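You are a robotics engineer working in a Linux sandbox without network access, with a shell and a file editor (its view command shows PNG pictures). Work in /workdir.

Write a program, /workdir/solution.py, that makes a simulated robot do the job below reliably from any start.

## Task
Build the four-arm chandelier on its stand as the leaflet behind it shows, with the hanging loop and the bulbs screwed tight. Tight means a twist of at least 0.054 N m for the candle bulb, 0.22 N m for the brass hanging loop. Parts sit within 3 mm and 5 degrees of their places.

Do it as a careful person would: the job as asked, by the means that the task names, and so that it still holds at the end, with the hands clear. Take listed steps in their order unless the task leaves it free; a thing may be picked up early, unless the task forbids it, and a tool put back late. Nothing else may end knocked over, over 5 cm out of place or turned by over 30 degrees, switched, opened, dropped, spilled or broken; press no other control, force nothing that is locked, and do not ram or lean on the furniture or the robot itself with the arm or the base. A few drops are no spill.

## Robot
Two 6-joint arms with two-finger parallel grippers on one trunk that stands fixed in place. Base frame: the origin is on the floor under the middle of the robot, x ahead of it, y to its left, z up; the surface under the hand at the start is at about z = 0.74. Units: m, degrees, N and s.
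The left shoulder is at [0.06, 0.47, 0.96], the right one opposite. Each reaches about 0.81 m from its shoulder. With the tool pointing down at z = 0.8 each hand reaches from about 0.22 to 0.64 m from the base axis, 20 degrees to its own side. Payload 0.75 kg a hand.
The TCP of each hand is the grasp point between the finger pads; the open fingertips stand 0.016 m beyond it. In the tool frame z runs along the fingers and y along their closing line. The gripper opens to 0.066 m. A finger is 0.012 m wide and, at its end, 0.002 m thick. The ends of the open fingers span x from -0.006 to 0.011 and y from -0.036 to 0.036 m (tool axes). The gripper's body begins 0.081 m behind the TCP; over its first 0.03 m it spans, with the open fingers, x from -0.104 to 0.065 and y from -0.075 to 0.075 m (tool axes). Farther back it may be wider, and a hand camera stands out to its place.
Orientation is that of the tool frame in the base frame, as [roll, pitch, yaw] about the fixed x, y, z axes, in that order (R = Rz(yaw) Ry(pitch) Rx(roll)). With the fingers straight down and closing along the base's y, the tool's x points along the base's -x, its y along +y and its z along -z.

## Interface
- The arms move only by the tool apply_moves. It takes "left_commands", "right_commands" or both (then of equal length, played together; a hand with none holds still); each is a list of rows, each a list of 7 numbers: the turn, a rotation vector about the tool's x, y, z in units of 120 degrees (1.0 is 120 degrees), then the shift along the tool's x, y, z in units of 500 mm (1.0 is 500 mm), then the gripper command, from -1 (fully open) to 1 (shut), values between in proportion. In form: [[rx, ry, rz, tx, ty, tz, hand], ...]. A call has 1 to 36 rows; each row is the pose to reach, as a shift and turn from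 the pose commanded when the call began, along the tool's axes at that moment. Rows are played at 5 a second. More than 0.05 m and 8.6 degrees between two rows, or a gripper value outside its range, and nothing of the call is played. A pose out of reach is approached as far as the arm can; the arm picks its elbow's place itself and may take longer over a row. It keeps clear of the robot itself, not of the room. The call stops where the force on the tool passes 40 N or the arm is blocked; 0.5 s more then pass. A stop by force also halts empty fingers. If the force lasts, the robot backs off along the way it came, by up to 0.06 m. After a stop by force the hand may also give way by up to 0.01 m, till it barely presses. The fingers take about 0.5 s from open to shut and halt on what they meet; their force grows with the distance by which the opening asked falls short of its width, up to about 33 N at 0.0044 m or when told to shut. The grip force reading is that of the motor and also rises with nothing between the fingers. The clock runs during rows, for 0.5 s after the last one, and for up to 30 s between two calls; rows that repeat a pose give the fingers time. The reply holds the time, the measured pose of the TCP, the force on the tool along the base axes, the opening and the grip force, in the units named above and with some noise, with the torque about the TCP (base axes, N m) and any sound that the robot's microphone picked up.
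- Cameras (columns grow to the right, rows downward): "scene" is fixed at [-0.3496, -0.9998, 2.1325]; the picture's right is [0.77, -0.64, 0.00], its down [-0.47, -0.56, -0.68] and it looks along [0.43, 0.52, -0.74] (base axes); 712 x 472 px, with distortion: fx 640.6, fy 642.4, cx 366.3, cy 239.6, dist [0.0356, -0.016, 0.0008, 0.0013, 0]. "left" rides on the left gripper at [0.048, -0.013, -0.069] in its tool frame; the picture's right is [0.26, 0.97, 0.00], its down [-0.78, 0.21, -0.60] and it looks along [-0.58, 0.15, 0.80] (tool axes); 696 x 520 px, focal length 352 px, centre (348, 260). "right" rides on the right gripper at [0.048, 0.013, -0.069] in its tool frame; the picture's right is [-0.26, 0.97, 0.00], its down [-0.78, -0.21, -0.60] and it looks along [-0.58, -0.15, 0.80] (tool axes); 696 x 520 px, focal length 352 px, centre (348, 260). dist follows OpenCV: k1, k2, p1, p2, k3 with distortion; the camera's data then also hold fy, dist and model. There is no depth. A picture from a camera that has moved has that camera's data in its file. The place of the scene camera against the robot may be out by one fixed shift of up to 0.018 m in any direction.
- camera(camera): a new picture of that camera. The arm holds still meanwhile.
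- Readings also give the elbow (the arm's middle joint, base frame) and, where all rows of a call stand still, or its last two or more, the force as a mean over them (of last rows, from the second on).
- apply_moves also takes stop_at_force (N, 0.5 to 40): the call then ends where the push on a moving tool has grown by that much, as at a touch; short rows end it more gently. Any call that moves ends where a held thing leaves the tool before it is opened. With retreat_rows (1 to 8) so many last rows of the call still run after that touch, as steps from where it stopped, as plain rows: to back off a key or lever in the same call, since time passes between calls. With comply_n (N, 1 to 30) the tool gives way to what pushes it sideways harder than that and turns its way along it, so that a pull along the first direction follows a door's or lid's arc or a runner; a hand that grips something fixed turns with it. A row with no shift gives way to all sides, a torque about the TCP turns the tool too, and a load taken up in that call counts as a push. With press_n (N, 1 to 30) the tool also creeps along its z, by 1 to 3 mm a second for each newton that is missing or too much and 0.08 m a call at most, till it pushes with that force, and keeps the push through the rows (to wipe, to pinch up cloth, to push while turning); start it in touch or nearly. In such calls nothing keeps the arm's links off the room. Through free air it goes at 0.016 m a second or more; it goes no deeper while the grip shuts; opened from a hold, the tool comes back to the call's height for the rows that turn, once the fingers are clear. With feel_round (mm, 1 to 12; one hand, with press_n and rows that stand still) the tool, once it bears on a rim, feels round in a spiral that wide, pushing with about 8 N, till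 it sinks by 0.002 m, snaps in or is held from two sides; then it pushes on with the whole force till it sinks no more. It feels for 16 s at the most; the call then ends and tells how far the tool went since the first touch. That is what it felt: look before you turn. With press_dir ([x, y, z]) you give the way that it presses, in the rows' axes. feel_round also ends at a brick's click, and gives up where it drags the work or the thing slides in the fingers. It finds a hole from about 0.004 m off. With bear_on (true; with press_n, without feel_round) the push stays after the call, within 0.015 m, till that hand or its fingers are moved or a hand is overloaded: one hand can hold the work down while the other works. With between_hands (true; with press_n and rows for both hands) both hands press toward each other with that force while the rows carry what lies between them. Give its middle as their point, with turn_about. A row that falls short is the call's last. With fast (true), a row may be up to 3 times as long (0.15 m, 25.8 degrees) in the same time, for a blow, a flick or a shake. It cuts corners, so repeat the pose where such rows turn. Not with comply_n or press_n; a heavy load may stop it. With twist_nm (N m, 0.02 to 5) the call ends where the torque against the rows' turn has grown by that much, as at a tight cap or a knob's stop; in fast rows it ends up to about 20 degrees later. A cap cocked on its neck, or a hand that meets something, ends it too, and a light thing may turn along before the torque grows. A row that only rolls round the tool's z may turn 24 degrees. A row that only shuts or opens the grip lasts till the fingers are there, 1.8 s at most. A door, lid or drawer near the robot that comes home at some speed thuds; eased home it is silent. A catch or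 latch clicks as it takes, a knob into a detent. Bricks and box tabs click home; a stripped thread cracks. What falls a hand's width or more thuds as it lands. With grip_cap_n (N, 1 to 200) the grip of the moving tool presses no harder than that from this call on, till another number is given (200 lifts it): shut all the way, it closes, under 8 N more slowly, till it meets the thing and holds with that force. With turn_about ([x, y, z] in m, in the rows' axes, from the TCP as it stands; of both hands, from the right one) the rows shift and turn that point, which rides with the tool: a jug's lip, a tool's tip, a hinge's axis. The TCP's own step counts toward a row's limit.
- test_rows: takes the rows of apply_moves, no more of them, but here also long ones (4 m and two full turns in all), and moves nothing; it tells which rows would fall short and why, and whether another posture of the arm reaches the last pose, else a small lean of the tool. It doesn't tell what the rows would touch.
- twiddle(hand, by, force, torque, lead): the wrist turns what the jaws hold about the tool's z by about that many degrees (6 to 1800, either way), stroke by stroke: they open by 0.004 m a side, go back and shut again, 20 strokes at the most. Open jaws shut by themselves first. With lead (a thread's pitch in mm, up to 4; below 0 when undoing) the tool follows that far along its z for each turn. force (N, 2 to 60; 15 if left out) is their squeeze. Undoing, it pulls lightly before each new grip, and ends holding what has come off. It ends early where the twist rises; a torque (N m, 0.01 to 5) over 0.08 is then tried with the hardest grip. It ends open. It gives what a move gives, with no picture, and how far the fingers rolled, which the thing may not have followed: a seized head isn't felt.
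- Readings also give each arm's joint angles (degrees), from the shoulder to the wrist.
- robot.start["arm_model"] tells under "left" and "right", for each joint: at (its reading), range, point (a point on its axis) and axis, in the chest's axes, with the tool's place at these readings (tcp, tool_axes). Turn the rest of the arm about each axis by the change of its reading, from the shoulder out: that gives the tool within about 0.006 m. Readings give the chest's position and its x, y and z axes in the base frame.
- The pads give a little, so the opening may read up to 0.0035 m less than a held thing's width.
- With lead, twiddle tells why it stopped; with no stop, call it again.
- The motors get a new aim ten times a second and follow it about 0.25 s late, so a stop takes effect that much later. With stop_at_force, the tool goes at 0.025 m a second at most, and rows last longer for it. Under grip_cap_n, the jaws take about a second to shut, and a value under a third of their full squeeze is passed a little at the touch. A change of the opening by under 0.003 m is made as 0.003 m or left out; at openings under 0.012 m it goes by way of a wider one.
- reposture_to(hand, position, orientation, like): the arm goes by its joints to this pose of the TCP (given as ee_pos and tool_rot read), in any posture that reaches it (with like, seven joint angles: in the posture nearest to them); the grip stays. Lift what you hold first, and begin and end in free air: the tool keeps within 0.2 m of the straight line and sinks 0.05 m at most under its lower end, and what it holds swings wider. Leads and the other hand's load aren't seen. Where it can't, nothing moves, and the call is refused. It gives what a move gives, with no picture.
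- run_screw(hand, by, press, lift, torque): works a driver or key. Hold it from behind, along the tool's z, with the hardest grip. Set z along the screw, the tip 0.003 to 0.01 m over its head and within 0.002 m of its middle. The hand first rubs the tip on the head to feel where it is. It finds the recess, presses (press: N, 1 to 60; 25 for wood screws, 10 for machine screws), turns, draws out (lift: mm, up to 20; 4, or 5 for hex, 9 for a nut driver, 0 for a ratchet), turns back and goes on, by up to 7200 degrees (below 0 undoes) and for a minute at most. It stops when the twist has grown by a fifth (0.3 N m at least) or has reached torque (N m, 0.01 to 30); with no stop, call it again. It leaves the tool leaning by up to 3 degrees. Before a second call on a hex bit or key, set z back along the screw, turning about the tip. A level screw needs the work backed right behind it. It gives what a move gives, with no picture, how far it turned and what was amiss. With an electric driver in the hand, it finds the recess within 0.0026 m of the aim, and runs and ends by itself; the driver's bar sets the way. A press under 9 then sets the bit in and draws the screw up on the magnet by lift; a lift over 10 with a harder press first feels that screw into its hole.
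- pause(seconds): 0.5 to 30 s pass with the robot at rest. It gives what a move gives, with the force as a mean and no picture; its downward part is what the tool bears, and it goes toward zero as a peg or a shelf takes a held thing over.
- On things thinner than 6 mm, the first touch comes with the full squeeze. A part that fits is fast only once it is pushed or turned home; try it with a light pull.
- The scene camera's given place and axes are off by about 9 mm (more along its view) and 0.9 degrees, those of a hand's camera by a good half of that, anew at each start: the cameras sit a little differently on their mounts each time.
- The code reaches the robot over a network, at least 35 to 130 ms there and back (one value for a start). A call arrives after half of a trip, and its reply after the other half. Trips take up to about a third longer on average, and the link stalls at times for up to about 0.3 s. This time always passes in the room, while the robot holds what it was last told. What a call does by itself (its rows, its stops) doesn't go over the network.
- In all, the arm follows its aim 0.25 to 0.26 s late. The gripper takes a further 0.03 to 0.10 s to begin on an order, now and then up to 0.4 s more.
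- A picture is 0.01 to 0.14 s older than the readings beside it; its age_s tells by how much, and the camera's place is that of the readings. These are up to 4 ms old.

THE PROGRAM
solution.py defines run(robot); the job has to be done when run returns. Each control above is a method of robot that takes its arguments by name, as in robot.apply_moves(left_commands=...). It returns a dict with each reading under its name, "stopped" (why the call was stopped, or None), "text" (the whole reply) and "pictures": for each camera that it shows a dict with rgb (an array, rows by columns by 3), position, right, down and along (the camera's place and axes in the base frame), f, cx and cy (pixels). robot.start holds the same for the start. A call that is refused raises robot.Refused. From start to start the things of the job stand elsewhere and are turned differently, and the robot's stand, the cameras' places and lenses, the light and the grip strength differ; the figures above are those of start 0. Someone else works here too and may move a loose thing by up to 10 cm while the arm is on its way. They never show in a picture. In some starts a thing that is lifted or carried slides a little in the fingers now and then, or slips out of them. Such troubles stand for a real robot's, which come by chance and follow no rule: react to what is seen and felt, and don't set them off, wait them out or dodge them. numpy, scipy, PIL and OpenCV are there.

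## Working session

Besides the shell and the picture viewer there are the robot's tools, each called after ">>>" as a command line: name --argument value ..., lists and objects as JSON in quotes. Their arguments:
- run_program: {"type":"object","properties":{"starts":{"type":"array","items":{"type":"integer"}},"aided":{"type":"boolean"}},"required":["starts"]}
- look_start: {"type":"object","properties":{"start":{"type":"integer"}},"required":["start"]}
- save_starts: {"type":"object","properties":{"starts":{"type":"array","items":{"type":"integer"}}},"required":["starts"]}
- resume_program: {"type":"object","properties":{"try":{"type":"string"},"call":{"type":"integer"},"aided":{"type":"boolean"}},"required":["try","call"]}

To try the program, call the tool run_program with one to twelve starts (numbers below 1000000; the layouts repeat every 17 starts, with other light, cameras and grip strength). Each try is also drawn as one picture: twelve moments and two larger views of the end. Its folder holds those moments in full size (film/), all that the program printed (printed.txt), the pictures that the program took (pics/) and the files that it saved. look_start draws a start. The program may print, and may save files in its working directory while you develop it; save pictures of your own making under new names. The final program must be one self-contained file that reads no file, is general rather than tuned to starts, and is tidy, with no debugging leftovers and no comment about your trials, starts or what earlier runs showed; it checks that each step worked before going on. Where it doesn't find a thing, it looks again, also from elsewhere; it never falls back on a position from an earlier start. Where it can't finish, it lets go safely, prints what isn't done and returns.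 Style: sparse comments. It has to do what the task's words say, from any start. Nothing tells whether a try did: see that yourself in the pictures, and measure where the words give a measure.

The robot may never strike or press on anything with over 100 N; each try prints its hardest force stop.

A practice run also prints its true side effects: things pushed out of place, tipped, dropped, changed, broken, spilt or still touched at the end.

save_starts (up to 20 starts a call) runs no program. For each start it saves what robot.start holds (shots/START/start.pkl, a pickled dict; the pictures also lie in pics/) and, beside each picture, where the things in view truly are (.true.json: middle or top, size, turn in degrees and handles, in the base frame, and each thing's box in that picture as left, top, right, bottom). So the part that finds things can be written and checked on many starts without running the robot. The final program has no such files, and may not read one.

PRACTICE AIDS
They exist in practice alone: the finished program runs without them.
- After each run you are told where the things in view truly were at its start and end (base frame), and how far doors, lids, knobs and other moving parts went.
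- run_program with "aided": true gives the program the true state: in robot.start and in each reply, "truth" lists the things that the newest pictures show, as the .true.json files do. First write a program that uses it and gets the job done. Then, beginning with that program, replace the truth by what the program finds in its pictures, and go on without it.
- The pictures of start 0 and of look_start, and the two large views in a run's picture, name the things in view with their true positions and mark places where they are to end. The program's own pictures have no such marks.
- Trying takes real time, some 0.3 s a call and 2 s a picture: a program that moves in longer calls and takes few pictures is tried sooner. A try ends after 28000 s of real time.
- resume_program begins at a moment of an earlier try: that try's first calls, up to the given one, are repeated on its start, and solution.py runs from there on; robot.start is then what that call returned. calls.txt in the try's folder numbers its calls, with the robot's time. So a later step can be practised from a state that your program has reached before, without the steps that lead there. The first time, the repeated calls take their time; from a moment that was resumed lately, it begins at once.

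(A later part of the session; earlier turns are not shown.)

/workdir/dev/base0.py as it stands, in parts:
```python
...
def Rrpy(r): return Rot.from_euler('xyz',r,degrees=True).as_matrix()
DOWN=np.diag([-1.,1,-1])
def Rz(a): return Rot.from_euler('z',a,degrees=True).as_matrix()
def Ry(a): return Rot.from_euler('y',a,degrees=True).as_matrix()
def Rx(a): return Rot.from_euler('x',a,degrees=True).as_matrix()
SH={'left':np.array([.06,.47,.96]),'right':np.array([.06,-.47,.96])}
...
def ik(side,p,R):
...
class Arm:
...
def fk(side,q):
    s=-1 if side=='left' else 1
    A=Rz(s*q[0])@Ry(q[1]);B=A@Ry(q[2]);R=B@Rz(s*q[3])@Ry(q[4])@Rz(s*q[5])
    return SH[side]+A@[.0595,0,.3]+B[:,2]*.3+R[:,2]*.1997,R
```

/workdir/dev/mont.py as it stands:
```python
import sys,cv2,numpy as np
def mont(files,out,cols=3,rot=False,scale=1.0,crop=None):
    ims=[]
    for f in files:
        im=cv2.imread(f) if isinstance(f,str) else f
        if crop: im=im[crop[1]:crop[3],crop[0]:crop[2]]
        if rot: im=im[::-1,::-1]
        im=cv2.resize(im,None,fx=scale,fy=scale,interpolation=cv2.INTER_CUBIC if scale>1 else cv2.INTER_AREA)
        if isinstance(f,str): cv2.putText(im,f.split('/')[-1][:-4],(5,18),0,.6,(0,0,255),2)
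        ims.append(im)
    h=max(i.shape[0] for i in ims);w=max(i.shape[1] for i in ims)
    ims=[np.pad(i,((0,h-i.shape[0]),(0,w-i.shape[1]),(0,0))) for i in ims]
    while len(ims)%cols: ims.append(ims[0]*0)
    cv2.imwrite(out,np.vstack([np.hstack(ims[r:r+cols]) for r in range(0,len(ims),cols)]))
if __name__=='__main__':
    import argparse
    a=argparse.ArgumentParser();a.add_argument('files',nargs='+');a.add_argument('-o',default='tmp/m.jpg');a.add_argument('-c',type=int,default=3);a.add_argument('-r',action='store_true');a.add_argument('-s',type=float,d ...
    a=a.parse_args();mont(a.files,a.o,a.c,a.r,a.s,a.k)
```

```bash
cd /workdir; cat > tmp/an1.py <<'E'
import sys;sys.path.insert(0,'dev')
from base0 import *
np.set_printoptions(precision=2)
for st in [1,2,3]:
  log=pickle.load(open(f'runs/006_start{st}/log.pkl','rb'))
  for s in ['left','right']:
    Q=np.array([l[0][s] for l in log]);M=np.array([ik(s,l[3][s+'_ee_pos'],Rrpy(l[3][s+'_tool_rot'])) for l in log]);J=np.array([np.delete(l[3][s+'_joint angles'],2) for l in log])
    if st==1 and s=='right':
        for i in range(44): print(log[i][1],log[i][2],(Q[i]-Q[i-1]).round(1),'| moved',J[i]-J[i-1],'| cmd-meas',Q[i]-J[i],log[i][3][s+'_ft_force'])
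    print(st,s,'ik-J',(M-J).mean(0),(M-J).std(0))
    E=Q-J;d=np.diff(J,axis=0,prepend=J[:1])
    for j in range(6):
        up=d[:,j]>.15;dn=d[:,j]<-.15
        print('   j',j,'up %.2f %.2f  dn %.2f %.2f'%(E[up,j].mean(),E[up,j].std(),E[dn,j].mean(),E[dn,j].std()),end='')
        if j%2: print()
E
python3 tmp/an1.py
```

```text
1 left ik-J [-0.    0.    0.    0.01 -0.04  0.04] [0.03 0.04 0.05 0.06 0.05 0.07]
   j 0 up 0.52 0.12  dn 0.24 0.11   j 1 up 0.82 0.44  dn -0.99 0.43
   j 2 up 0.03 0.15  dn -0.66 0.14   j 3 up -1.08 0.27  dn -1.08 0.33
   j 4 up 0.26 0.19  dn -0.05 0.19   j 5 up 0.94 0.24  dn 0.65 0.31
12 0 [  6.  -41.1  47.   -0.   -8.6  52.5] | moved [  6.3 -41.9  45.9  -0.1  -8.3  52.6] | cmd-meas [-0.1  -1.08  0.62 -0.1  -0.38 -0.07] [12.6, 3.9, 3.0]
1 0 [0. 0. 0. 0. 0. 0.] | moved [ 0.  -0.1  0.3 -0.2 -0.2  0.3] | cmd-meas [-0.1  -0.98  0.32  0.1  -0.18 -0.37] [11.9, 5.4, 2.5]
1 5 [0. 0. 0. 0. 0. 0.] | moved [ 0.  -0.1  0.1  0.  -0.1  0. ] | cmd-meas [-0.1  -0.88  0.22  0.1  -0.08 -0.37] [10.5, 4.9, 2.0]
1 0 [ 0.2  0.6 -0.3 -0.3  0.3 -0.3] | moved [-0.1  0.   0.   0.4  0.1 -1.3] | cmd-meas [ 0.25 -0.28 -0.08 -0.6   0.12  0.63] [3.4, 2.6, -1.8]
1 0 [ 0.2  0.6 -0.3 -0.3  0.3 -0.3] | moved [ 0.2  0.   0.  -0.5  0.2  0.4] | cmd-meas [ 0.3   0.32 -0.38 -0.4   0.22 -0.07] [-1.3, -1.2, -3.4]
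1 0 [ 0.2  0.6 -0.3 -0.3  0.3 -0.3] | moved [ 0.4  0.2 -0.2 -0.5  0.5 -0.2] | cmd-meas [ 0.15  0.72 -0.48 -0.2   0.02 -0.17] [-10.2, -5.6, -5.6]
1 0 [ 0.2  0.6 -0.3 -0.3  0.3 -0.3] | moved [ 0.4  0.5 -0.3 -0.5  0.3  0. ] | cmd-meas [ 0.    0.82 -0.48 -0.    0.02 -0.47] [-9.7, -5.7, -5.3]
1 0 [ 0.2  0.6 -0.3 -0.3  0.3 -0.3] | moved [ 0.3  0.5 -0.1 -0.4  0.  -0.2] | cmd-meas [-0.05  0.92 -0.68  0.1   0.32 -0.57] [-10.0, -5.4, -5.4]
1 0 [ 0.2  0.6 -0.3 -0.3  0.3 -0.3] | moved [ 0.1  0.8 -0.5 -0.1  0.5 -0.6] | cmd-meas [ 0.1   0.72 -0.48 -0.1   0.12 -0.27] [-10.4, -5.4, -5.6]
1 0 [-0.8 -1.8  0.9  0.9 -0.9  0.9] | moved [-0.3 -0.1  0.   0.6 -0.4  0.7] | cmd-meas [-0.35 -0.98  0.42  0.2  -0.38 -0.07] [12.3, 4.8, 3.2]
1 0 [-0.8 -1.8  0.9  0.9 -0.9  0.9] | moved [-0.9 -1.7  0.7  1.1 -0.8  0.5] | cmd-meas [-0.2  -1.08  0.62 -0.   -0.48  0.33] [12.7, 5.7, 2.0]
6 0 [-5.4 16.  -7.9  0.  -3.1 11. ] | moved [-5.1 14.3 -6.9 -0.1 -3.  11.3] | cmd-meas [-0.47  0.65 -0.4   0.1  -0.56  0.06] [-12.0, -2.1, -0.2]
1 0 [0. 0. 0. 0. 0. 0.] | moved [-0.1  0.   0.   0.   0.   0. ] | cmd-meas [-0.37  0.65 -0.4   0.1  -0.56  0.06] [-12.3, -3.3, -1.0]
1 5 [0. 0. 0. 0. 0. 0.] | moved [ 0.   0.  -0.1  0.   0.   0. ] | cmd-meas [-0.37  0.65 -0.3   0.1  -0.56  0.06] [-10.3, -1.1, 0.7]
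1 0 [ 0.2 -0.6 -0.3 -0.3  0.3  0.3] | moved [ 0.   0.1 -0.2  0.1 -0.1  0.3] | cmd-meas [-0.12 -0.05 -0.4  -0.3  -0.16  0.06] [-7.1, -1.9, -3.4]
1 0 [ 0.2 -0.6 -0.3 -0.3  0.3  0.3] | moved [ 0.2 -0.1 -0.3 -0.6  0.2  0.6] | cmd-meas [-0.07 -0.55 -0.4  -0.   -0.06 -0.24] [-3.8, -2.0, -7.4]
1 0 [ 0.2 -0.6 -0.3 -0.3  0.3  0.3] | moved [ 0.2 -0.2 -0.5 -0.1  0.3  0. ] | cmd-meas [-0.02 -0.95 -0.2  -0.2  -0.06  0.06] [4.3, -0.5, -5.2]
1 0 [ 0.2 -0.6 -0.3 -0.3  0.3  0.3] | moved [ 0.1 -0.1 -0.2 -0.3  0.3  0.2] | cmd-meas [ 0.13 -1.45 -0.3  -0.2  -0.06  0.16] [0.7, -0.2, -9.1]
1 0 [ 0.2 -0.6 -0.3 -0.3  0.3  0.3] | moved [ 0.3 -0.8 -0.2 -0.3  0.2  0.4] | cmd-meas [ 0.08 -1.25 -0.4  -0.2   0.04  0.06] [0.9, -0.4, -9.3]
1 0 [ 0.2 -0.6 -0.3 -0.3  0.3  0.3] | moved [ 0.2 -0.6 -0.4 -0.2  0.6  0.1] | cmd-meas [ 0.13 -1.25 -0.3  -0.3  -0.26  0.26] [1.5, -0.4, -9.4]
1 0 [-0.8  1.8  0.9  0.9 -0.9 -0.9] | moved [-0.4  0.   0.   0.7 -0.8 -0.7] | cmd-meas [-0.22  0.55  0.6  -0.1  -0.36  0.06] [2.0, 1.6, 6.8]
1 0 [-0.8  1.8  0.9  0.9 -0.9 -0.9] | moved [-0.7  1.6  0.9  1.  -1.1 -0.7] | cmd-meas [-0.27  0.75  0.6  -0.2  -0.16 -0.14] [1.8, 1.7, 6.8]
10 0 [ 10.6  32.9 -48.    0.   28.7  -8.7] | moved [ 10.1  33.  -46.7  -0.3  28.4  -8.7] | cmd-meas [ 0.21  0.65 -0.7   0.1   0.18 -0.19] [-18.3, -8.0, -3.4]
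1 0 [0. 0. 0. 0. 0. 0.] | moved [ 0.   0.1 -0.1  0.   0.  -0.2] | cmd-meas [ 0.21  0.55 -0.6   0.1   0.18  0.01] [-18.7, -9.7, -3.5]
1 5 [0. 0. 0. 0. 0. 0.] | moved [ 0.   0.  -0.1  0.   0.1  0. ] | cmd-meas [ 0.21  0.55 -0.5   0.1   0.08  0.01] [-15.5, -8.8, -2.6]
1 0 [ 0.2 -0.6  0.3  0.3  0.3  0.3] | moved [0.3 0.  0.  0.1 0.3 0. ] | cmd-meas [ 0.16 -0.05 -0.2   0.3   0.08  0.31] [-8.4, -4.4, -1.9]
1 0 [ 0.2 -0.6  0.3  0.3  0.3  0.3] | moved [0.2 0.  0.  0.3 0.3 0.2] | cmd-meas [ 0.21 -0.65  0.1   0.3   0.08  0.41] [2.3, 0.7, -1.2]
1 0 [ 0.2 -0.6  0.3  0.3  0.3  0.3] | moved [0.2 0.  0.  0.7 0.4 0.3] | cmd-meas [ 0.26 -1.25  0.4  -0.1  -0.02  0.41] [10.8, 5.4, -0.9]
1 0 [ 0.2 -0.6  0.3  0.3  0.3  0.3] | moved [0.4 0.  0.1 0.2 0.4 0.4] | cmd-meas [ 0.11 -1.85  0.6  -0.   -0.12  0.31] [13.6, 6.3, -0.8]
1 0 [ 0.2 -0.6  0.3  0.3  0.3  0.3] | moved [ 0.2 -0.2  0.1  0.1  0.3  0.1] | cmd-meas [ 0.16 -2.25  0.8   0.2  -0.12  0.51] [19.5, 9.3, 0.0]
1 0 [ 0.2 -0.6  0.3  0.3  0.3  0.3] | moved [ 0.2 -0.6  0.2  0.4  0.5  0.6] | cmd-meas [ 0.21 -2.25  0.9   0.1  -0.32  0.21] [19.4, 9.0, -0.4]
1 0 [-0.8  1.8 -0.9 -0.9 -0.9 -0.9] | moved [-0.3  0.  -0.1 -0.6 -0.6 -0.6] | cmd-meas [-0.24 -0.45  0.1  -0.2  -0.62 -0.09] [-3.0, -0.6, -0.4]
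1 0 [-0.8  1.8 -0.9 -0.9 -0.9 -0.9] | moved [-0.9  0.8 -0.5 -0.8 -0.9 -0.8] | cmd-meas [-0.09  0.55 -0.3  -0.3  -0.62 -0.19] [-17.4, -7.7, -1.7]
6 0 [-17.5   3.9 -13.9   0.   11.9  -1.1] | moved [-17.3   3.8 -13.7  -0.1  11.2  -1.4] | cmd-meas [-0.26  0.6  -0.51 -0.2   0.08  0.07] [-24.1, -3.7, -6.6]
1 0 [ 0.2  0.6 -0.3 -0.3 -0.3  0.3] | moved [-0.1  0.9 -0.8  0.   0.2 -0.1] | cmd-meas [ 0.09  0.3  -0.01 -0.5  -0.42  0.47] [-23.6, -3.7, -5.4]
1 0 [ 0.2  0.6 -0.3 -0.3 -0.3  0.3] | moved [ 0.1  0.9 -0.8 -0.3  0.1  0.6] | cmd-meas [ 0.24  0.    0.49 -0.5  -0.82  0.17] [-23.9, -3.8, -5.0]
1 0 [ 0.2  0.6 -0.3 -0.3 -0.3  0.3] | moved [ 0.3  0.3 -0.1 -0.4 -0.5  0.3] | cmd-meas [ 0.19  0.3   0.29 -0.4  -0.62  0.17] [-14.9, -3.0, -1.6]
1 0 [ 0.2  0.6 -0.3 -0.3 -0.3  0.3] | moved [ 0.3  0.9 -0.5 -0.2  0.   0.3] | cmd-meas [ 0.14  0.    0.49 -0.5  -0.92  0.17] [-23.1, -3.7, -4.2]
1 0 [ 0.2  0.6 -0.3 -0.3 -0.3  0.3] | moved [ 0.1  0.5 -0.2 -0.4 -0.3  0.1] | cmd-meas [ 0.29  0.1   0.39 -0.4  -0.92  0.37] [-23.0, -4.2, -3.6]
1 0 [ 0.2  0.6 -0.3 -0.3 -0.3  0.3] | moved [ 0.2  0.7 -0.3 -0.1 -0.4  0.2] | cmd-meas [ 0.34  0.    0.39 -0.6  -0.82  0.47] [-23.1, -5.0, -3.7]
1 0 [-0.8 -1.8  0.9  0.9  0.9 -0.9] | moved [-0.2  0.   0.1  0.5  0.5 -0.3] | cmd-meas [-0.21 -1.8   1.19 -0.2  -0.42 -0.13] [13.0, 2.7, 1.4]
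1 0 [-0.8 -1.8  0.9  0.9  0.9 -0.9] | moved [-0.7 -1.1  0.8  0.7  0.8 -0.6] | cmd-meas [-0.26 -2.5   1.29  0.   -0.32 -0.43] [25.3, 3.8, 2.5]
7 0 [  5.4 -10.   23.5  -0.  -32.8 -33.4] | moved [  4.9 -10.1  23.5   0.2 -32.2 -33.8] | cmd-meas [ 0.19 -2.42  1.28 -0.2  -0.97 -0.07] [20.6, 5.0, 0.6]
1 0 [ 0.2 -0.6 -0.3  0.3 -0.3 -0.3] | moved [ 0.2 -0.8  0.2  0.1 -0.6 -0.2] | cmd-meas [ 0.24 -2.22  0.78  0.   -0.67 -0.17] [16.5, 3.7, -1.0]
1 right ik-J [ 0.01 -0.    0.02 -0.02 -0.06  0.07] [0.03 0.04 0.05 0.06 0.05 0.06]
   j 0 up 0.19 0.11  dn -0.18 0.11   j 1 up 0.42 0.24  dn -1.84 0.44
   j 2 up 0.67 0.24  dn -0.15 0.33   j 3 up -0.11 0.24  dn -0.19 0.28
   j 4 up -0.09 0.19  dn -0.46 0.21   j 5 up 0.23 0.21  dn -0.11 0.23
2 left ik-J [ 0.    0.    0.01 -0.01 -0.05  0.05] [0.04 0.04 0.05 0.05 0.05 0.06]
   j 0 up 0.34 0.21  dn 0.17 0.18   j 1 up 0.82 0.29  dn -1.09 0.46
   j 2 up 0.24 0.26  dn -0.49 0.33   j 3 up -0.71 0.34  dn -0.95 0.36
   j 4 up 0.07 0.28  dn -0.34 0.20   j 5 up 0.70 0.33  dn 0.40 0.36
2 right ik-J [-0.    0.    0.02  0.01 -0.06  0.04] [0.04 0.04 0.05 0.06 0.05 0.06]
   j 0 up 0.30 0.15  dn -0.03 0.16   j 1 up 0.64 0.24  dn -1.10 0.34
   j 2 up 0.15 0.23  dn -0.68 0.30   j 3 up -0.22 0.33  dn -0.36 0.33
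   j 4 up 0.20 0.26  dn -0.07 0.16   j 5 up 0.33 0.29  dn 0.07 0.21
3 left ik-J [-0.   -0.    0.02 -0.01 -0.06  0.05] [0.04 0.04 0.05 0.05 0.05 0.07]
   j 0 up 0.44 0.20  dn 0.19 0.15   j 1 up 0.81 0.24  dn -0.91 0.33
   j 2 up 0.21 0.20  dn -0.54 0.22   j 3 up -0.71 0.40  dn -0.78 0.45
   j 4 up 0.23 0.24  dn -0.21 0.18   j 5 up 0.77 0.41  dn 0.53 0.42
3 right ik-J [-0.    0.    0.02  0.01 -0.07  0.03] [0.04 0.04 0.05 0.05 0.05 0.06]
   j 0 up 0.07 0.13  dn -0.11 0.09   j 1 up 0.58 0.15  dn -1.41 0.42
   j 2 up 0.22 0.18  dn -0.39 0.18   j 3 up -0.09 0.25  dn -0.20 0.21
   j 4 up 0.04 0.21  dn -0.38 0.17   j 5 up 0.19 0.21  dn -0.05 0.21
```

```bash
cd /workdir; cat dev/base0.py > solution.py; cat >> solution.py <<'E'
def run(robot):
    s='right';a=Arm(robot,s)
    p0=np.array([.45,-.22,.93]);R0=Rz(30)@Ry(-10)@DOWN
    log=[]
    def rec(tag,r):
        log.append((tag,a.p.copy(),a.R.copy(),{k:v for k,v in r.items() if k!='pictures'}))
    r=robot.reposture_to(hand=s,position=list(p0),orientation=list(Rot.from_matrix(R0).as_euler('xyz',degrees=True)))
    print(r['text'][:300])
    a.p,a.R=p0.copy(),R0;rec('rep',r)
    def mv(tag,d,n=1,hold=0,**kw):
        d=np.array(d,float)
        rows=[[0,0,0,*[float(x) for x in a.R.T@d*k/n/.5],-1] for k in range(1,n+1)]
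        r=robot.apply_moves(right_commands=rows+[rows[-1]]*hold,**kw);a.p=a.p+d;rec(tag,r)
    for k in range(3): rec('pause',robot.pause(seconds=.5))
    rec('pause10',robot.pause(seconds=10))
    for k in range(3): mv('still',[0,0,0])
    for k in range(24): mv('dn1',[0,0,-.001])
    for k in range(3): rec('pause',robot.pause(seconds=.5))
    for k in range(8): mv('dn2slow',[0,0,-.002],6,2)
    for k in range(12): mv('y.5',[0,.0005,0],1,2)
    for k in range(12): mv('y.2',[0,.0002,0],1,2)
    for k in range(4): mv('up5',[0,0,.008],3,2)
    for k in range(6): mv('dnstop',[0,0,-.008],3,0,stop_at_force=5)
    pickle.dump(log,open('log.pkl','wb'))
E
cat > tmp/an2.py <<'E'
import sys;sys.path.insert(0,'dev')
from base0 import *
np.set_printoptions(precision=2)
log=pickle.load(open(sys.argv[1],'rb'));s='right'
p0=log[0][1]
for tag,p,R,r in log:
    m=np.array(r[s+'_ee_pos']);Rm=Rrpy(r[s+'_tool_rot'])
    print(tag,r['t'],((m-p0)*1e3).round(1),((m-p)*1e3).round(1),(ik(s,p,R)-ik(s,m,Rm)).round(2),r[s+'_ft_force'],r['stopped'] or '')
E
```

```text
(no output)
```

>>> run_program --starts '[1]'

```text
start 1: the program ran to its end; ended at 96 s after 77 calls; force stops 0; side effects: none; picture: runs/007_start1/film.png
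truly, at the start (base frame, m): brass chandelier body middle [0.495, -0.105, 0.848], turned -90.0 degrees; curved brass arm middle [0.331, 0.207, 0.793], turned -90.0 degrees; brass drip pan middle [0.324, -0.135, 0.759], turned -108.0 degrees; ivory candle sleeve middle [0.364, -0.384, 0.772], turned 65.0 degrees; curved brass arm middle [0.406, 0.207, 0.793], turned -90.0 degrees; brass drip pan middle [0.378, -0.232, 0.759], turned -30.0 degrees; ivory candle sleeve middle [0.59, -0.376, 0.772], turned -71.0 degrees; curved brass arm middle [0.488, 0.191, 0.793], turned 83.0 degrees; brass drip pan middle [0.48, -0.29, 0.759], turned -90.0 degrees; ivory candle sleeve middle [0.48, -0.37, 0.772], turned -90.0 degrees; curved brass arm middle [0.554, 0.207, 0.793], turned -90.0 degrees; brass drip pan middle [0.558, -0.25, 0.759], turned 16.0 degrees; ivory candle sleeve middle [0.423, -0.517, 0.76], turned -96.0 degrees; brass clamping plate middle [0.33, 0.08, 0.758], turned -90.0 degrees; teal baluster middle [0.303, -0.012, 0.778], turned -64.0 degrees; amber bead middle [0.48, 0.08, 0.767], turned -90.0 degrees
truly, at the end (base frame, m): brass chandelier body middle [0.495, -0.105, 0.848], turned -90.0 degrees; curved brass arm middle [0.331, 0.207, 0.793], turned -90.0 degrees; brass drip pan middle [0.324, -0.135, 0.759], turned -108.0 degrees; ivory candle sleeve middle [0.364, -0.384, 0.772], turned 65.0 degrees; curved brass arm middle [0.406, 0.207, 0.793], turned -90.0 degrees; brass drip pan middle [0.378, -0.232, 0.759], turned -30.0 degrees; ivory candle sleeve middle [0.59, -0.376, 0.772], turned -71.0 degrees; curved brass arm middle [0.488, 0.191, 0.793], turned 83.0 degrees; brass drip pan middle [0.48, -0.29, 0.759], turned -90.0 degrees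; ivory candle sleeve middle [0.48, -0.37, 0.772], turned -90.0 degrees; curved brass arm middle [0.554, 0.207, 0.793], turned -90.0 degrees; brass drip pan middle [0.558, -0.25, 0.759], turned 16.0 degrees; ivory candle sleeve middle [0.423, -0.517, 0.76], turned -96.0 degrees; brass clamping plate middle [0.33, 0.08, 0.758], turned -90.0 degrees; teal baluster middle [0.303, -0.012, 0.778], turned -64.0 degrees; amber bead middle [0.48, 0.08, 0.767], turned -90.0 degrees
t: 1.3
left_ee_pos: [0.2898, -0.0039, 0.9916]
left_tool_rot: [179.2, -0.3, 179.9]
left_ft_force: [-0.1, 0.4, -1.3]
left_wrist_torque: [-0.2, 0.0, 0.0]
left_width: 0.0661
left_grip_force: 0.0
left_joint angles: [64.2, 37.9, 0.0, 46.1, -0.1, 96.9, 64.0]
left_elbow: [0.1609, 0.2622, 1.16]
right_ee_pos:
```

```bash
cd /workdir; python3 tmp/an2.py runs/007_start1/log.pkl | sed 's/  */ /g'
```

```text
rep 1.3 [-0.6 -1.5 -0.4] [-0.6 -1.5 -0.4] [ 0.07 -0.02 0. 0.11 -0.39 -0.77] [2.1, 1.2, 6.0] 
pause 2.4 [-0.6 -1.2 -1.8] [-0.6 -1.2 -1.8] [ 0.05 -0.14 -0.1 0.1 -0.16 -0.7 ] [1.0, -0.5, 4.9] 
pause 3.4 [-0.8 -1.2 -2.1] [-0.8 -1.2 -2.1] [ 0.03 -0.19 -0.08 0.1 -0.24 -0.71] [-0.9, -0.3, 3.9] 
pause 4.5 [-0.9 -1.3 -2.6] [-0.9 -1.3 -2.6] [ 0.04 -0.2 -0.17 0.1 -0.14 -0.7 ] [-0.6, -0.2, 3.3] 
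pause10 15.0 [-1.4 -1.1 -4.6] [-1.4 -1.1 -4.6] [-0.03 -0.39 -0.26 0.14 -0.06 -0.4 ] [-2.1, -0.8, 3.2] 
still 15.8 [-1.4 -1.1 -4.8] [-1.4 -1.1 -4.8] [-0.03 -0.4 -0.28 0.14 -0.03 -0.4 ] [-2.7, -0.8, 2.6] 
still 16.5 [-1.4 -1.1 -4.8] [-1.4 -1.1 -4.8] [-0.03 -0.4 -0.28 0.14 -0.03 -0.4 ] [-1.5, -1.5, 2.1] 
still 17.2 [-1.5 -1.1 -4.9] [-1.5 -1.1 -4.9] [-0.04 -0.4 -0.31 0.14 -0. -0.41] [-1.1, -1.6, 2.2] 
dn1 18.0 [-1.3 -1. -5. ] [-1.3 -1. -4. ] [-0.04 -0.32 -0.25 0.14 -0.03 -0.41] [1.1, 1.1, 3.6] 
dn1 18.7 [-1. -1. -5.5] [-1. -1. -3.5] [-0.02 -0.28 -0.23 0.15 -0. -0.39] [4.1, 3.0, 5.1] 
dn1 19.5 [-1.1 -0.9 -6.4] [-1.1 -0.9 -3.4] [-0.04 -0.21 -0.33 0.16 0.13 -0.42] [4.2, 2.6, 5.2] 
dn1 20.2 [-0.8 -0.8 -7.2] [-0.8 -0.8 -3.2] [ 0.02 -0.19 -0.33 0.04 0.21 -0.31] [4.0, 3.2, 5.6] 
dn1 21.0 [-0.9 -0.8 -7.4] [-0.9 -0.8 -2.4] [ 0.01 -0.12 -0.27 0.04 0.09 -0.31] [1.6, 1.4, 4.5] 
dn1 21.7 [-0.9 -0.8 -7.6] [-0.9 -0.8 -1.6] [ 0.01 -0.07 -0.18 0.04 -0.05 -0.31] [-0.9, 0.3, 4.0] 
dn1 22.5 [-0.9 -0.7 -8. ] [-0.9 -0.7 -1. ] [-0.01 0.02 -0.21 0.05 -0.01 -0.33] [2.9, 1.6, 5.1] 
dn1 23.2 [-0.9 -0.6 -8.2] [-0.9 -0.6 -0.2] [-0.02 0.06 -0.11 0.05 -0.15 -0.34] [2.3, 0.7, 5.8] 
dn1 24.0 [-0.8 -0.7 -8.9] [-0.8 -0.7 0.1] [-0. 0.13 -0.17 0.05 -0.06 -0.33] [2.6, 1.2, 6.1] 
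dn1 24.7 [ -0.3 -0.2 -10.7] [-0.3 -0.2 -0.7] [-0.02 -0.1 0.03 0.05 -0.14 -0.34] [1.5, 0.0, 5.5] 
dn1 25.5 [ -0.4 -0.3 -11. ] [-0.4 -0.3 0. ] [-0.01 -0.03 0.06 0.05 -0.24 -0.34] [0.2, -0.4, 5.2] 
dn1 26.2 [ -0.5 -0.6 -11.7] [-0.5 -0.6 0.3] [ 0.01 0.09 -0.07 0.05 -0.13 -0.31] [2.1, 1.1, 6.1] 
dn1 27.0 [ -0.3 -0.1 -13.8] [-0.3 -0.1 -0.8] [-0.03 -0.06 -0.06 0.06 0.02 -0.36] [2.3, 1.4, 6.5] 
dn1 27.7 [ -0.1 -0.2 -14.6] [-0.1 -0.2 -0.6] [ 0. -0.07 -0.01 0.03 -0.03 -0.21] [2.9, 0.4, 6.8] 
dn1 28.5 [ -0.6 -0.4 -16.1] [-0.6 -0.4 -1.1] [-0.01 -0.01 -0.2 0.04 0.11 -0.23] [2.1, 1.3, 6.5] 
dn1 29.2 [ -0.7 -0.2 -17.2] [-0.7 -0.2 -1.2] [-0.04 -0.02 -0.2 0.04 0.12 -0.26] [1.8, 1.2, 6.6] 
dn1 30.0 [ -0.7 -0.1 -17.5] [-0.7 -0.1 -0.5] [-0.05 0.02 -0.12 0.05 -0. -0.28] [3.1, 1.7, 6.6] 
dn1 30.7 [ -1. -0.5 -19. ] [-1. -0.5 -1. ] [-0.03 0.06 -0.29 0.04 0.13 -0.25] [2.4, 2.3, 6.5] 
dn1 31.5 [ -0.8 -0.5 -19.9] [-0.8 -0.5 -0.9] [-0.02 0.04 -0.24 0.04 0.09 -0.24] [2.5, 2.0, 6.7] 
dn1 32.2 [ -0.9 -0.3 -20.8] [-0.9 -0.3 -0.8] [-0.04 -0.01 -0.12 0.04 -0.07 -0.26] [2.8, 1.1, 6.4] 
dn1 33.0 [ -1.1 -0.4 -22.2] [-1.1 -0.4 -1.2] [-0.04 -0.06 -0.12 0.03 -0.12 -0.26] [0.3, 0.5, 6.0] 
dn1 33.7 [ -0.5 0. -23.4] [-0.5 0. -1.4] [-0.05 -0.14 -0.04 0.04 -0.02 -0.27] [2.5, 1.3, 6.8] 
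dn1 34.5 [ -0.4 0. -24.5] [-0.4 0. -1.5] [-0.04 -0.17 -0.03 0.04 -0.01 -0.26] [2.2, 3.0, 6.3] 
dn1 35.2 [ -0.5 -0.1 -24.7] [-0.5 -0.1 -0.7] [-0.04 -0.08 0.01 0.04 -0.13 -0.25] [1.8, 1.7, 5.8] 
pause 36.3 [ -0.7 -0.3 -25. ] [-0.7 -0.3 -1. ] [-0.03 -0.06 -0.09 0.03 -0.05 -0.25] [2.4, 2.2, 6.6] 
pause 37.3 [ -0.9 -0.4 -25.4] [-0.9 -0.4 -1.4] [-0.03 -0.1 -0.09 0.03 -0.11 -0.24] [1.4, 1.9, 5.3] 
pause 38.3 [ -1.2 -0.5 -25.6] [-1.2 -0.5 -1.6] [-0.04 -0.07 -0.19 0.03 -0.04 -0.26] [1.0, 1.5, 5.3] 
dn2slow 40.5 [ -1.2 -0.8 -28.4] [-1.2 -0.8 -2.4] [-0.01 -0.1 -0.3 0.02 0.11 -0.22] [0.0, -0.2, 5.1] 
dn2slow 42.6 [ -0.6 -0.3 -30.4] [-0.6 -0.3 -2.4] [-0.02 -0.18 -0.19 0.03 0.17 -0.24] [0.7, 0.9, 5.7] 
dn2slow 44.8 [ -1.5 -0.9 -32.3] [-1.5 -0.9 -2.3] [-0.02 -0.05 -0.37 0.03 0.12 -0.23] [-1.3, -0.7, 4.2] 
dn2slow 46.9 [ -1.3 -0.6 -34.4] [-1.3 -0.6 -2.4] [-0.04 -0.11 -0.29 0.03 0.1 -0.25] [-0.7, -1.1, 4.8] 
dn2slow 49.1 [ -1.3 -0.7 -35.7] [-1.3 -0.7 -1.7] [-0.03 0. -0.34 0.04 0.13 -0.25] [2.0, 1.6, 5.9] 
dn2slow 51.2 [ -1.2 -0.5 -38.4] [-1.2 -0.5 -2.4] [-0.04 -0.2 -0.15 0.02 -0.06 -0.25] [0.9, 0.3, 5.5] 
dn2slow 53.4 [ -1. -0.3 -39.4] [-1. -0.3 -1.4] [-0.05 -0. -0.28 0.05 0.18 -0.28] [2.2, 1.2, 5.5] 
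dn2slow 55.5 [ -1.1 -0.6 -41.6] [-1.1 -0.6 -1.6] [-0.02 -0.03 -0.27 0.04 0.1 -0.24] [1.5, 0.9, 6.1] 
y.5 56.7 [ -1.5 -0.7 -42.6] [-1.5 -1.2 -2.6] [ 0.02 -0.06 -0.43 0.02 0.18 -0.2 ] [-0.6, 0.0, 5.4] 
y.5 57.8 [ -1.7 -0.8 -43. ] [-1.7 -1.8 -3. ] [ 0.07 -0.01 -0.59 0.01 0.3 -0.14] [-1.2, -1.0, 5.1] 
y.5 59.0 [ -1.6 -0.6 -42.8] [-1.6 -2.1 -2.8] [ 0.11 -0.03 -0.5 -0.01 0.13 -0.09] [-3.3, -2.6, 3.3] 
y.5 60.1 [ -1.7 -0.6 -42.9] [-1.7 -2.6 -2.9] [ 0.17 0.02 -0.6 -0.04 0.18 0.09] [-3.5, -3.2, 3.2] 
y.5 61.3 [ -1.7 -0.5 -43.3] [-1.7 -3. -3.3] [ 0.21 0.02 -0.69 -0.03 0.27 0.02] [-5.4, -4.3, 1.3] 
y.5 62.4 [ -1.6 -0.5 -43.6] [-1.6 -3.5 -3.6] [ 0.27 0.03 -0.77 -0.04 0.34 0.08] [-5.7, -4.5, 1.8] 
y.5 63.6 [ -2.2 0.4 -44.1] [-2.2 -3.1 -4.1] [ 0.18 -0.02 -0.79 -0.03 0.3 -0.01] [-8.2, -5.9, 0.3] 
y.5 64.9 [ -2.1 0.6 -44.1] [-2.1 -3.4 -4.1] [ 0.22 -0. -0.81 -0.04 0.31 0.04] [-8.2, -6.2, 0.5] 
y.5 66.0 [ -2.7 1.7 -44.6] [-2.7 -2.8 -4.6] [ 0.1 -0.02 -0.89 0.01 0.41 -0.21] [-8.0, -6.6, 1.5] 
y.5 67.2 [ -2.7 1.9 -44.6] [-2.7 -3.1 -4.6] [ 0.15 0.01 -0.94 -0.02 0.43 -0.05] [-8.3, -6.3, 0.5] 
y.5 68.3 [ -2.6 2. -44.6] [-2.6 -3.5 -4.6] [ 0.2 0.04 -0.98 -0.03 0.44 0.01] [-6.8, -5.5, 2.3] 
y.5 69.5 [ -2.6 2.1 -44.7] [-2.6 -3.9 -4.7] [ 0.24 0.06 -1.05 -0.04 0.48 0.05] [-6.7, -5.4, 1.8] 
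y.2 70.6 [ -3.3 2.9 -44.7] [-3.3 -3.3 -4.7] [ 0.12 0.11 -1.11 -0.02 0.51 -0.08] [-7.8, -5.7, 1.8] 
y.2 71.8 [ -3.2 3. -44.7] [-3.2 -3.4 -4.7] [ 0.14 0.1 -1.11 -0.02 0.5 -0.06] [-6.3, -5.3, 0.8] 
y.2 72.9 [ -3.5 3.9 -44.8] [-3.5 -2.7 -4.8] [ 0.04 0.07 -1.08 -0. 0.51 -0.17] [-8.8, -7.9, -0.5] 
y.2 74.0 [ -3.4 4. -44.7] [-3.4 -2.8 -4.7] [ 0.06 0.08 -1.06 -0.01 0.49 -0.15] [-6.7, -6.2, 0.0] 
y.2 75.2 [ -3.4 4.2 -44.7] [-3.4 -2.8 -4.7] [ 0.06 0.08 -1.06 -0.01 0.49 -0.15] [-7.8, -5.8, 0.7] 
y.2 76.3 [ -3.3 4.3 -44.9] [-3.3 -2.9 -4.9] [ 0.08 0.05 -1.07 -0.01 0.52 -0.13] [-7.5, -5.7, 1.2] 
y.2 77.5 [ -3.3 4.4 -44.9] [-3.3 -3. -4.9] [ 0.09 0.06 -1.09 -0.01 0.52 -0.11] [-6.7, -6.7, 1.6] 
y.2 78.7 [ -2.9 4.6 -44.7] [-2.9 -3. -4.7] [ 0.12 0.03 -0.98 -0.02 0.46 -0.08] [-6.8, -5.3, 0.7] 
y.2 79.8 [ -2.8 4.7 -44.8] [-2.8 -3.1 -4.8] [ 0.14 0.01 -0.98 -0.02 0.47 -0.06] [-5.8, -4.8, 2.3] 
y.2 80.9 [ -2.7 4.8 -44.8] [-2.7 -3.2 -4.8] [ 0.15 0.01 -0.98 -0.03 0.47 -0.04] [-8.2, -6.3, 1.1] 
y.2 82.1 [ -2.7 5. -44.7] [-2.7 -3.2 -4.7] [ 0.15 0.02 -0.97 -0.03 0.45 -0.04] [-7.7, -6.6, 0.9] 
y.2 83.2 [ -2.6 5.1 -44.7] [-2.6 -3.3 -4.7] [ 0.18 0.01 -0.96 -0.05 0.45 0.1 ] [-9.1, -7.0, 0.8] 
up5 84.8 [ -4.7 4.7 -43.6] [ -4.7 -3.7 -11.6] [ 0.09 -0.63 -1.29 -0.08 0.62 -0.09] [-7.1, -6.0, -2.8] 
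up5 86.3 [ -5.4 4.5 -40.4] [ -5.4 -3.9 -16.4] [ 0.03 -1.25 -1.23 -0.01 0.48 -0.19] [-4.5, -3.3, -5.3] 
up5 87.9 [ -5.7 4. -37.5] [ -5.7 -4.4 -21.5] [ 0.04 -1.79 -1.39 0.07 0.66 -0.24] [-2.1, -1.9, -7.3] 
up5 89.4 [ -5.7 4.1 -32.1] [ -5.7 -4.3 -24.1] [ 0.04 -2.14 -1.31 0.04 0.54 -0.22] [-0.4, -0.8, -8.6] 
dnstop 90.5 [ -3.4 5.8 -32. ] [ -3.4 -2.6 -16. ] [ 0.04 -1.57 -0.63 -0.01 0.19 -0.18] [8.4, 4.8, 1.6] stopped in row 3 (right hand): the force on the tool changed by as much as was asked; the commanded pose now lies on the row's line, as far along as the tool got
dnstop 91.7 [ -1.5 7. -36.2] [ -1.5 -1.4 -12.2] [ 0.05 -1.04 -0.81 -0.03 1.05 -0.15] [5.1, 1.9, 3.5] 
dnstop 92.8 [ -1.1 7.1 -39.3] [-1.1 -1.3 -7.3] [ 0.05 -0.42 -0.85 0.03 1.07 -0.17] [2.7, 0.3, 6.6] 
dnstop 94.0 [ -1.5 7.3 -47.5] [-1.5 -1.1 -7.5] [ 0. -0.43 -0.89 0.04 1.11 -0.23] [2.5, 1.2, 6.1] 
dnstop 95.2 [ -1.9 7.3 -55.2] [-1.9 -1.1 -7.2] [-0.03 -0.38 -0.92 0.05 1.09 -0.27] [1.8, 1.6, 5.9] 
dnstop 96.3 [ -1.6 7.1 -64.1] [-1.6 -1.3 -8.1] [ 0.02 -0.51 -0.9 0.04 1.21 -0.22] [2.4, 1.6, 6.1] 
```

```bash
cd /workdir; cat > dev/base1.py <<'E'
class Rig:
    def __init__(s,robot):
        s.robot=robot;s.q={};s.g={};s.log=[];s.last=robot.start
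        for side in SH:
            p=np.array(robot.start[side+'_ee_pos'])+[0,0,.01]
            s.last=robot.reposture_to(hand=side,position=[float(x) for x in p],orientation=[180,0,180]);s.q[side]=ik(side,p,DOWN);s.g[side]=-1
    def goq(s,side,q,g=None,hold=0,**kw):
        q0=s.q[side];p0,R0=fk(side,q0);p1,R1=fk(side,q)
        if g is not None:s.g[side]=g
        n=max(1,int(np.ceil(np.linalg.norm(p1-p0)/.03)),int(np.ceil(np.abs(q-q0).max()/5)),int(np.ceil(Rot.from_matrix(R0.T@R1).magnitude()/.11)))
        if n>30:
            s.goq(side,(q+q0)/2);return s.goq(side,q,g,hold,**kw)
        rr=[]
        for k in range(1,n+1):
            p,R=fk(side,q0+(q-q0)*k/n)
            rr.append([float(x) for x in [*(Rot.from_matrix(R0.T@R).as_rotvec(degrees=True)/120),*(R0.T@(p-p0)/.5),s.g[side]]])
        r=s.robot.apply_moves(**{side+'_commands':rr+[rr[-1]]*hold},**kw);s.q[side]=q;s.last=r
        e=q-np.delete(r[side+'_joint angles'],2)
        if r['stopped'] or np.abs(e).max()>3.5: print('TROUBLE',side,r['stopped'],e.round(1),r['text'][-300:])
        return r
    def go(s,side,p,R,**kw):
        q=ik(side,p,R)
        if q is None or q[4]<15 or q[2]<18 or q[2]>145: print('skip',side,p,q);return None
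        return s.goq(side,q,**kw)
    def snap(s,side,tag=''):
        c=s.robot.camera(camera=side)
        s.log.append(dict(side=side,tag=tag,read={k:v for k,v in s.last.items() if k not in('pictures','truth')},truth=c.get('truth'),pic=c['pictures'][side],q=dict(s.q)))
    def save(s): pickle.dump(s.log,open('log.pkl','wb'))
def pose(side,p,tilt,roll,side_tilt=0):
    d=np.array(p)-SH[side];az=np.degrees(np.arctan2(d[1],d[0]))
    return Rz(az)@Rx(side_tilt)@Ry(-tilt)@Rz(roll)@DOWN
E
cat dev/base0.py dev/base1.py > solution.py; cat >> solution.py <<'E'
def run(robot):
    G=Rig(robot);rng=np.random.default_rng(1)
    park={'left':[.25,.42,1.03],'right':[.25,-.42,1.03]}
    for s in SH: G.go(s,park[s],pose(s,park[s],0,0))
    for s in SH:
        sg=1 if s=='left' else -1
        n=0
        while n<22:
            p=np.array([rng.uniform(.25,.55),sg*rng.uniform(.02,.4),rng.uniform(.9,1.05)])
            if abs(p[1]+.05)<.2: p[2]=max(p[2],1.01)
            R=pose(s,p,rng.uniform(-10,30),rng.uniform(-120,120),rng.uniform(-15,15))
            q=ik(s,p,R)
            if q is None or q[4]<30 or q[2]<25 or q[2]>135: continue
            c=p+R@[.048,0,-.069];v=R@[-.45,0,.9];h=c+v*(.76-c[2])/v[2]
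            if not(.3<h[0]<.6 and -.45<h[1]<.3): continue
            pm,Rm=fk(s,G.q[s])
            if min(pm[2],p[2])<1.0:
                up=ik(s,pm*[1,1,0]+[0,0,1.02],Rm);up2=ik(s,p*[1,1,0]+[0,0,1.02],R)
                if up is not None: G.goq(s,up)
                if up2 is None: continue
                G.goq(s,up2)
            G.goq(s,q,hold=2);G.snap(s);n+=1
        pm,Rm=fk(s,G.q[s]);G.go(s,pm*[1,1,0]+[0,0,1.02],Rm)
        G.go(s,park[s],pose(s,park[s],0,0))
    # look at the other gripper
    p=[.38,-.06,1.03]
    G.go('left',[.36,.12,1.1],Rz(-90)@Ry(-45)@DOWN)
    for roll,g in [(0,-1),(0,1),(90,1),(90,-1),(-45,-1)]:
        G.go('right',[.36,-.1,1.04],Rz(roll)@DOWN,g=g,hold=3);G.snap('left','grip');G.snap('right','own')
    G.save()
E
```

```text
(no output)
```

>>> run_program --starts '[16]' --aided true

```text
start 16: the program ran to its end; ended at 331 s after 171 calls; force stops 0; side effects: none; picture: runs/008_start16/film.png
truly, at the start (base frame, m): brass chandelier body middle [0.342, -0.101, 0.848], turned 129.0 degrees; curved brass arm middle [0.307, 0.224, 0.793], turned 90.0 degrees; brass drip pan middle [0.324, -0.25, 0.759], turned -91.0 degrees; ivory candle sleeve middle [0.323, -0.33, 0.772], turned -91.0 degrees; curved brass arm middle [0.407, 0.246, 0.793], turned -91.0 degrees; brass drip pan middle [0.399, -0.251, 0.759], turned -91.0 degrees; ivory candle sleeve middle [0.446, -0.455, 0.772], turned 153.0 degrees; curved brass arm middle [0.482, 0.244, 0.793], turned -91.0 degrees; brass drip pan middle [0.474, -0.252, 0.759], turned -91.0 degrees; ivory candle sleeve middle [0.465, -0.307, 0.772], turned -175.0 degrees; curved brass arm middle [0.555, 0.243, 0.793], turned -91.0 degrees; brass drip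 pan middle [0.582, -0.034, 0.759], turned 154.0 degrees; ivory candle sleeve middle [0.597, -0.334, 0.772], turned -10.0 degrees; brass clamping plate middle [0.292, 0.125, 0.758], turned -7.0 degrees; teal baluster middle [0.361, 0.07, 0.778], turned 1.0 degrees; amber bead middle [0.499, 0.08, 0.767], turned -83.0 degrees
truly, at the end (base frame, m): brass chandelier body middle [0.342, -0.101, 0.848], turned 129.0 degrees; curved brass arm middle [0.307, 0.224, 0.793], turned 90.0 degrees; brass drip pan middle [0.324, -0.25, 0.759], turned -91.0 degrees; ivory candle sleeve middle [0.323, -0.33, 0.772], turned -91.0 degrees; curved brass arm middle [0.407, 0.246, 0.793], turned -91.0 degrees; brass drip pan middle [0.399, -0.251, 0.759], turned -91.0 degrees; ivory candle sleeve middle [0.446, -0.455, 0.772], turned 153.0 degrees; curved brass arm middle [0.482, 0.244, 0.793], turned -91.0 degrees; brass drip pan middle [0.474, -0.252, 0.759], turned -91.0 degrees; ivory candle sleeve middle [0.465, -0.307, 0.772], turned -175.0 degrees; curved brass arm middle [0.555, 0.243, 0.793], turned -91.0 degrees; brass drip pan middle [0.582, -0.034, 0.759], turned 154.0 degrees; ivory candle sleeve middle [0.597, -0.334, 0.772], turned -10.0 degrees; brass clamping plate middle [0.292, 0.125, 0.758], turned -7.0 degrees; teal baluster middle [0.361, 0.07, 0.778], turned 1.0 degrees; amber bead middle [0.499, 0.08, 0.767], turned -83.0 degrees
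```

```bash
cd /workdir; cat > tmp/v.py <<'E'
import sys,pickle,cv2;sys.path.insert(0,'dev')
from mont import mont
log=pickle.load(open(sys.argv[1],'rb'))
idx=eval(sys.argv[2]);sc=float(sys.argv[3]);cols=int(sys.argv[4])
ims=[]
for i in idx:
    im=log[i]['pic']['rgb'][::-1,::-1,::-1].copy();cv2.putText(im,str(i),(5,40),0,1.3,(0,0,255),3);ims.append(im)
mont(ims,'tmp/m.jpg',cols,False,sc)
E
python3 tmp/v.py runs/008_start16/log.pkl "range(54)" 0.33 8
```

```text
(no output)
```

View /workdir/tmp/m.jpg

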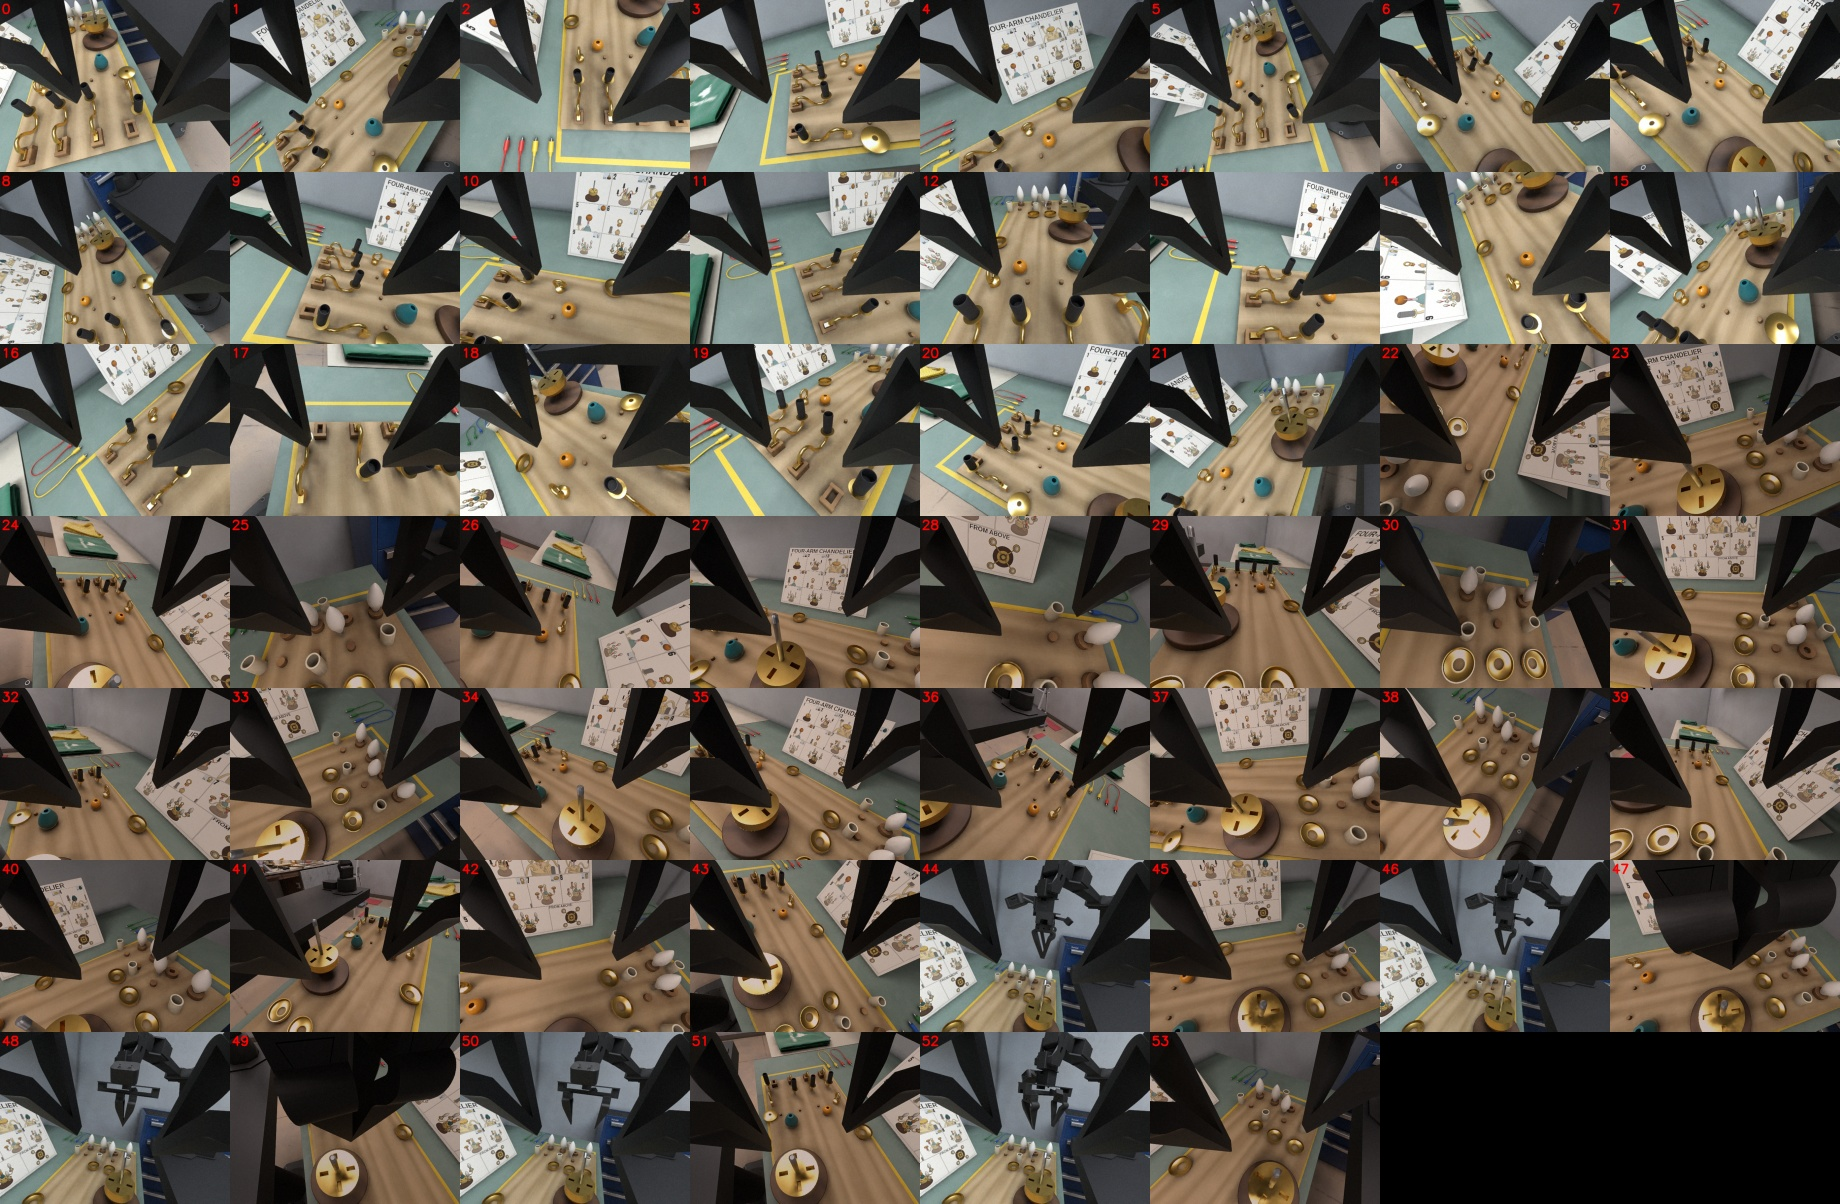

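```bash
cd /workdir; cat > tmp/v2.py <<'E'
import sys,pickle,cv2,numpy as np;sys.path.insert(0,'dev')
from mont import mont
log=pickle.load(open('runs/008_start16/log.pkl','rb'))
ims=[]
for i in [44,48,50,52]:
    im=log[i]['pic']['rgb'][::-1,::-1,::-1][0:260,200:520]
    im=(255*(im/255.)**.5).astype(np.uint8)
    ims.append(cv2.resize(im,None,fx=2,fy=2,interpolation=cv2.INTER_CUBIC))
for i in [45,47]:
    im=log[i]['pic']['rgb'][::-1,::-1,::-1]
    im=(255*(im/255.)**.5).astype(np.uint8);ims.append(im[:,28:668])
mont(ims,'tmp/m.jpg',3)
print(log[47]['read']['right_width'])
E
python3 tmp/v2.py
```

```text
0.0
```

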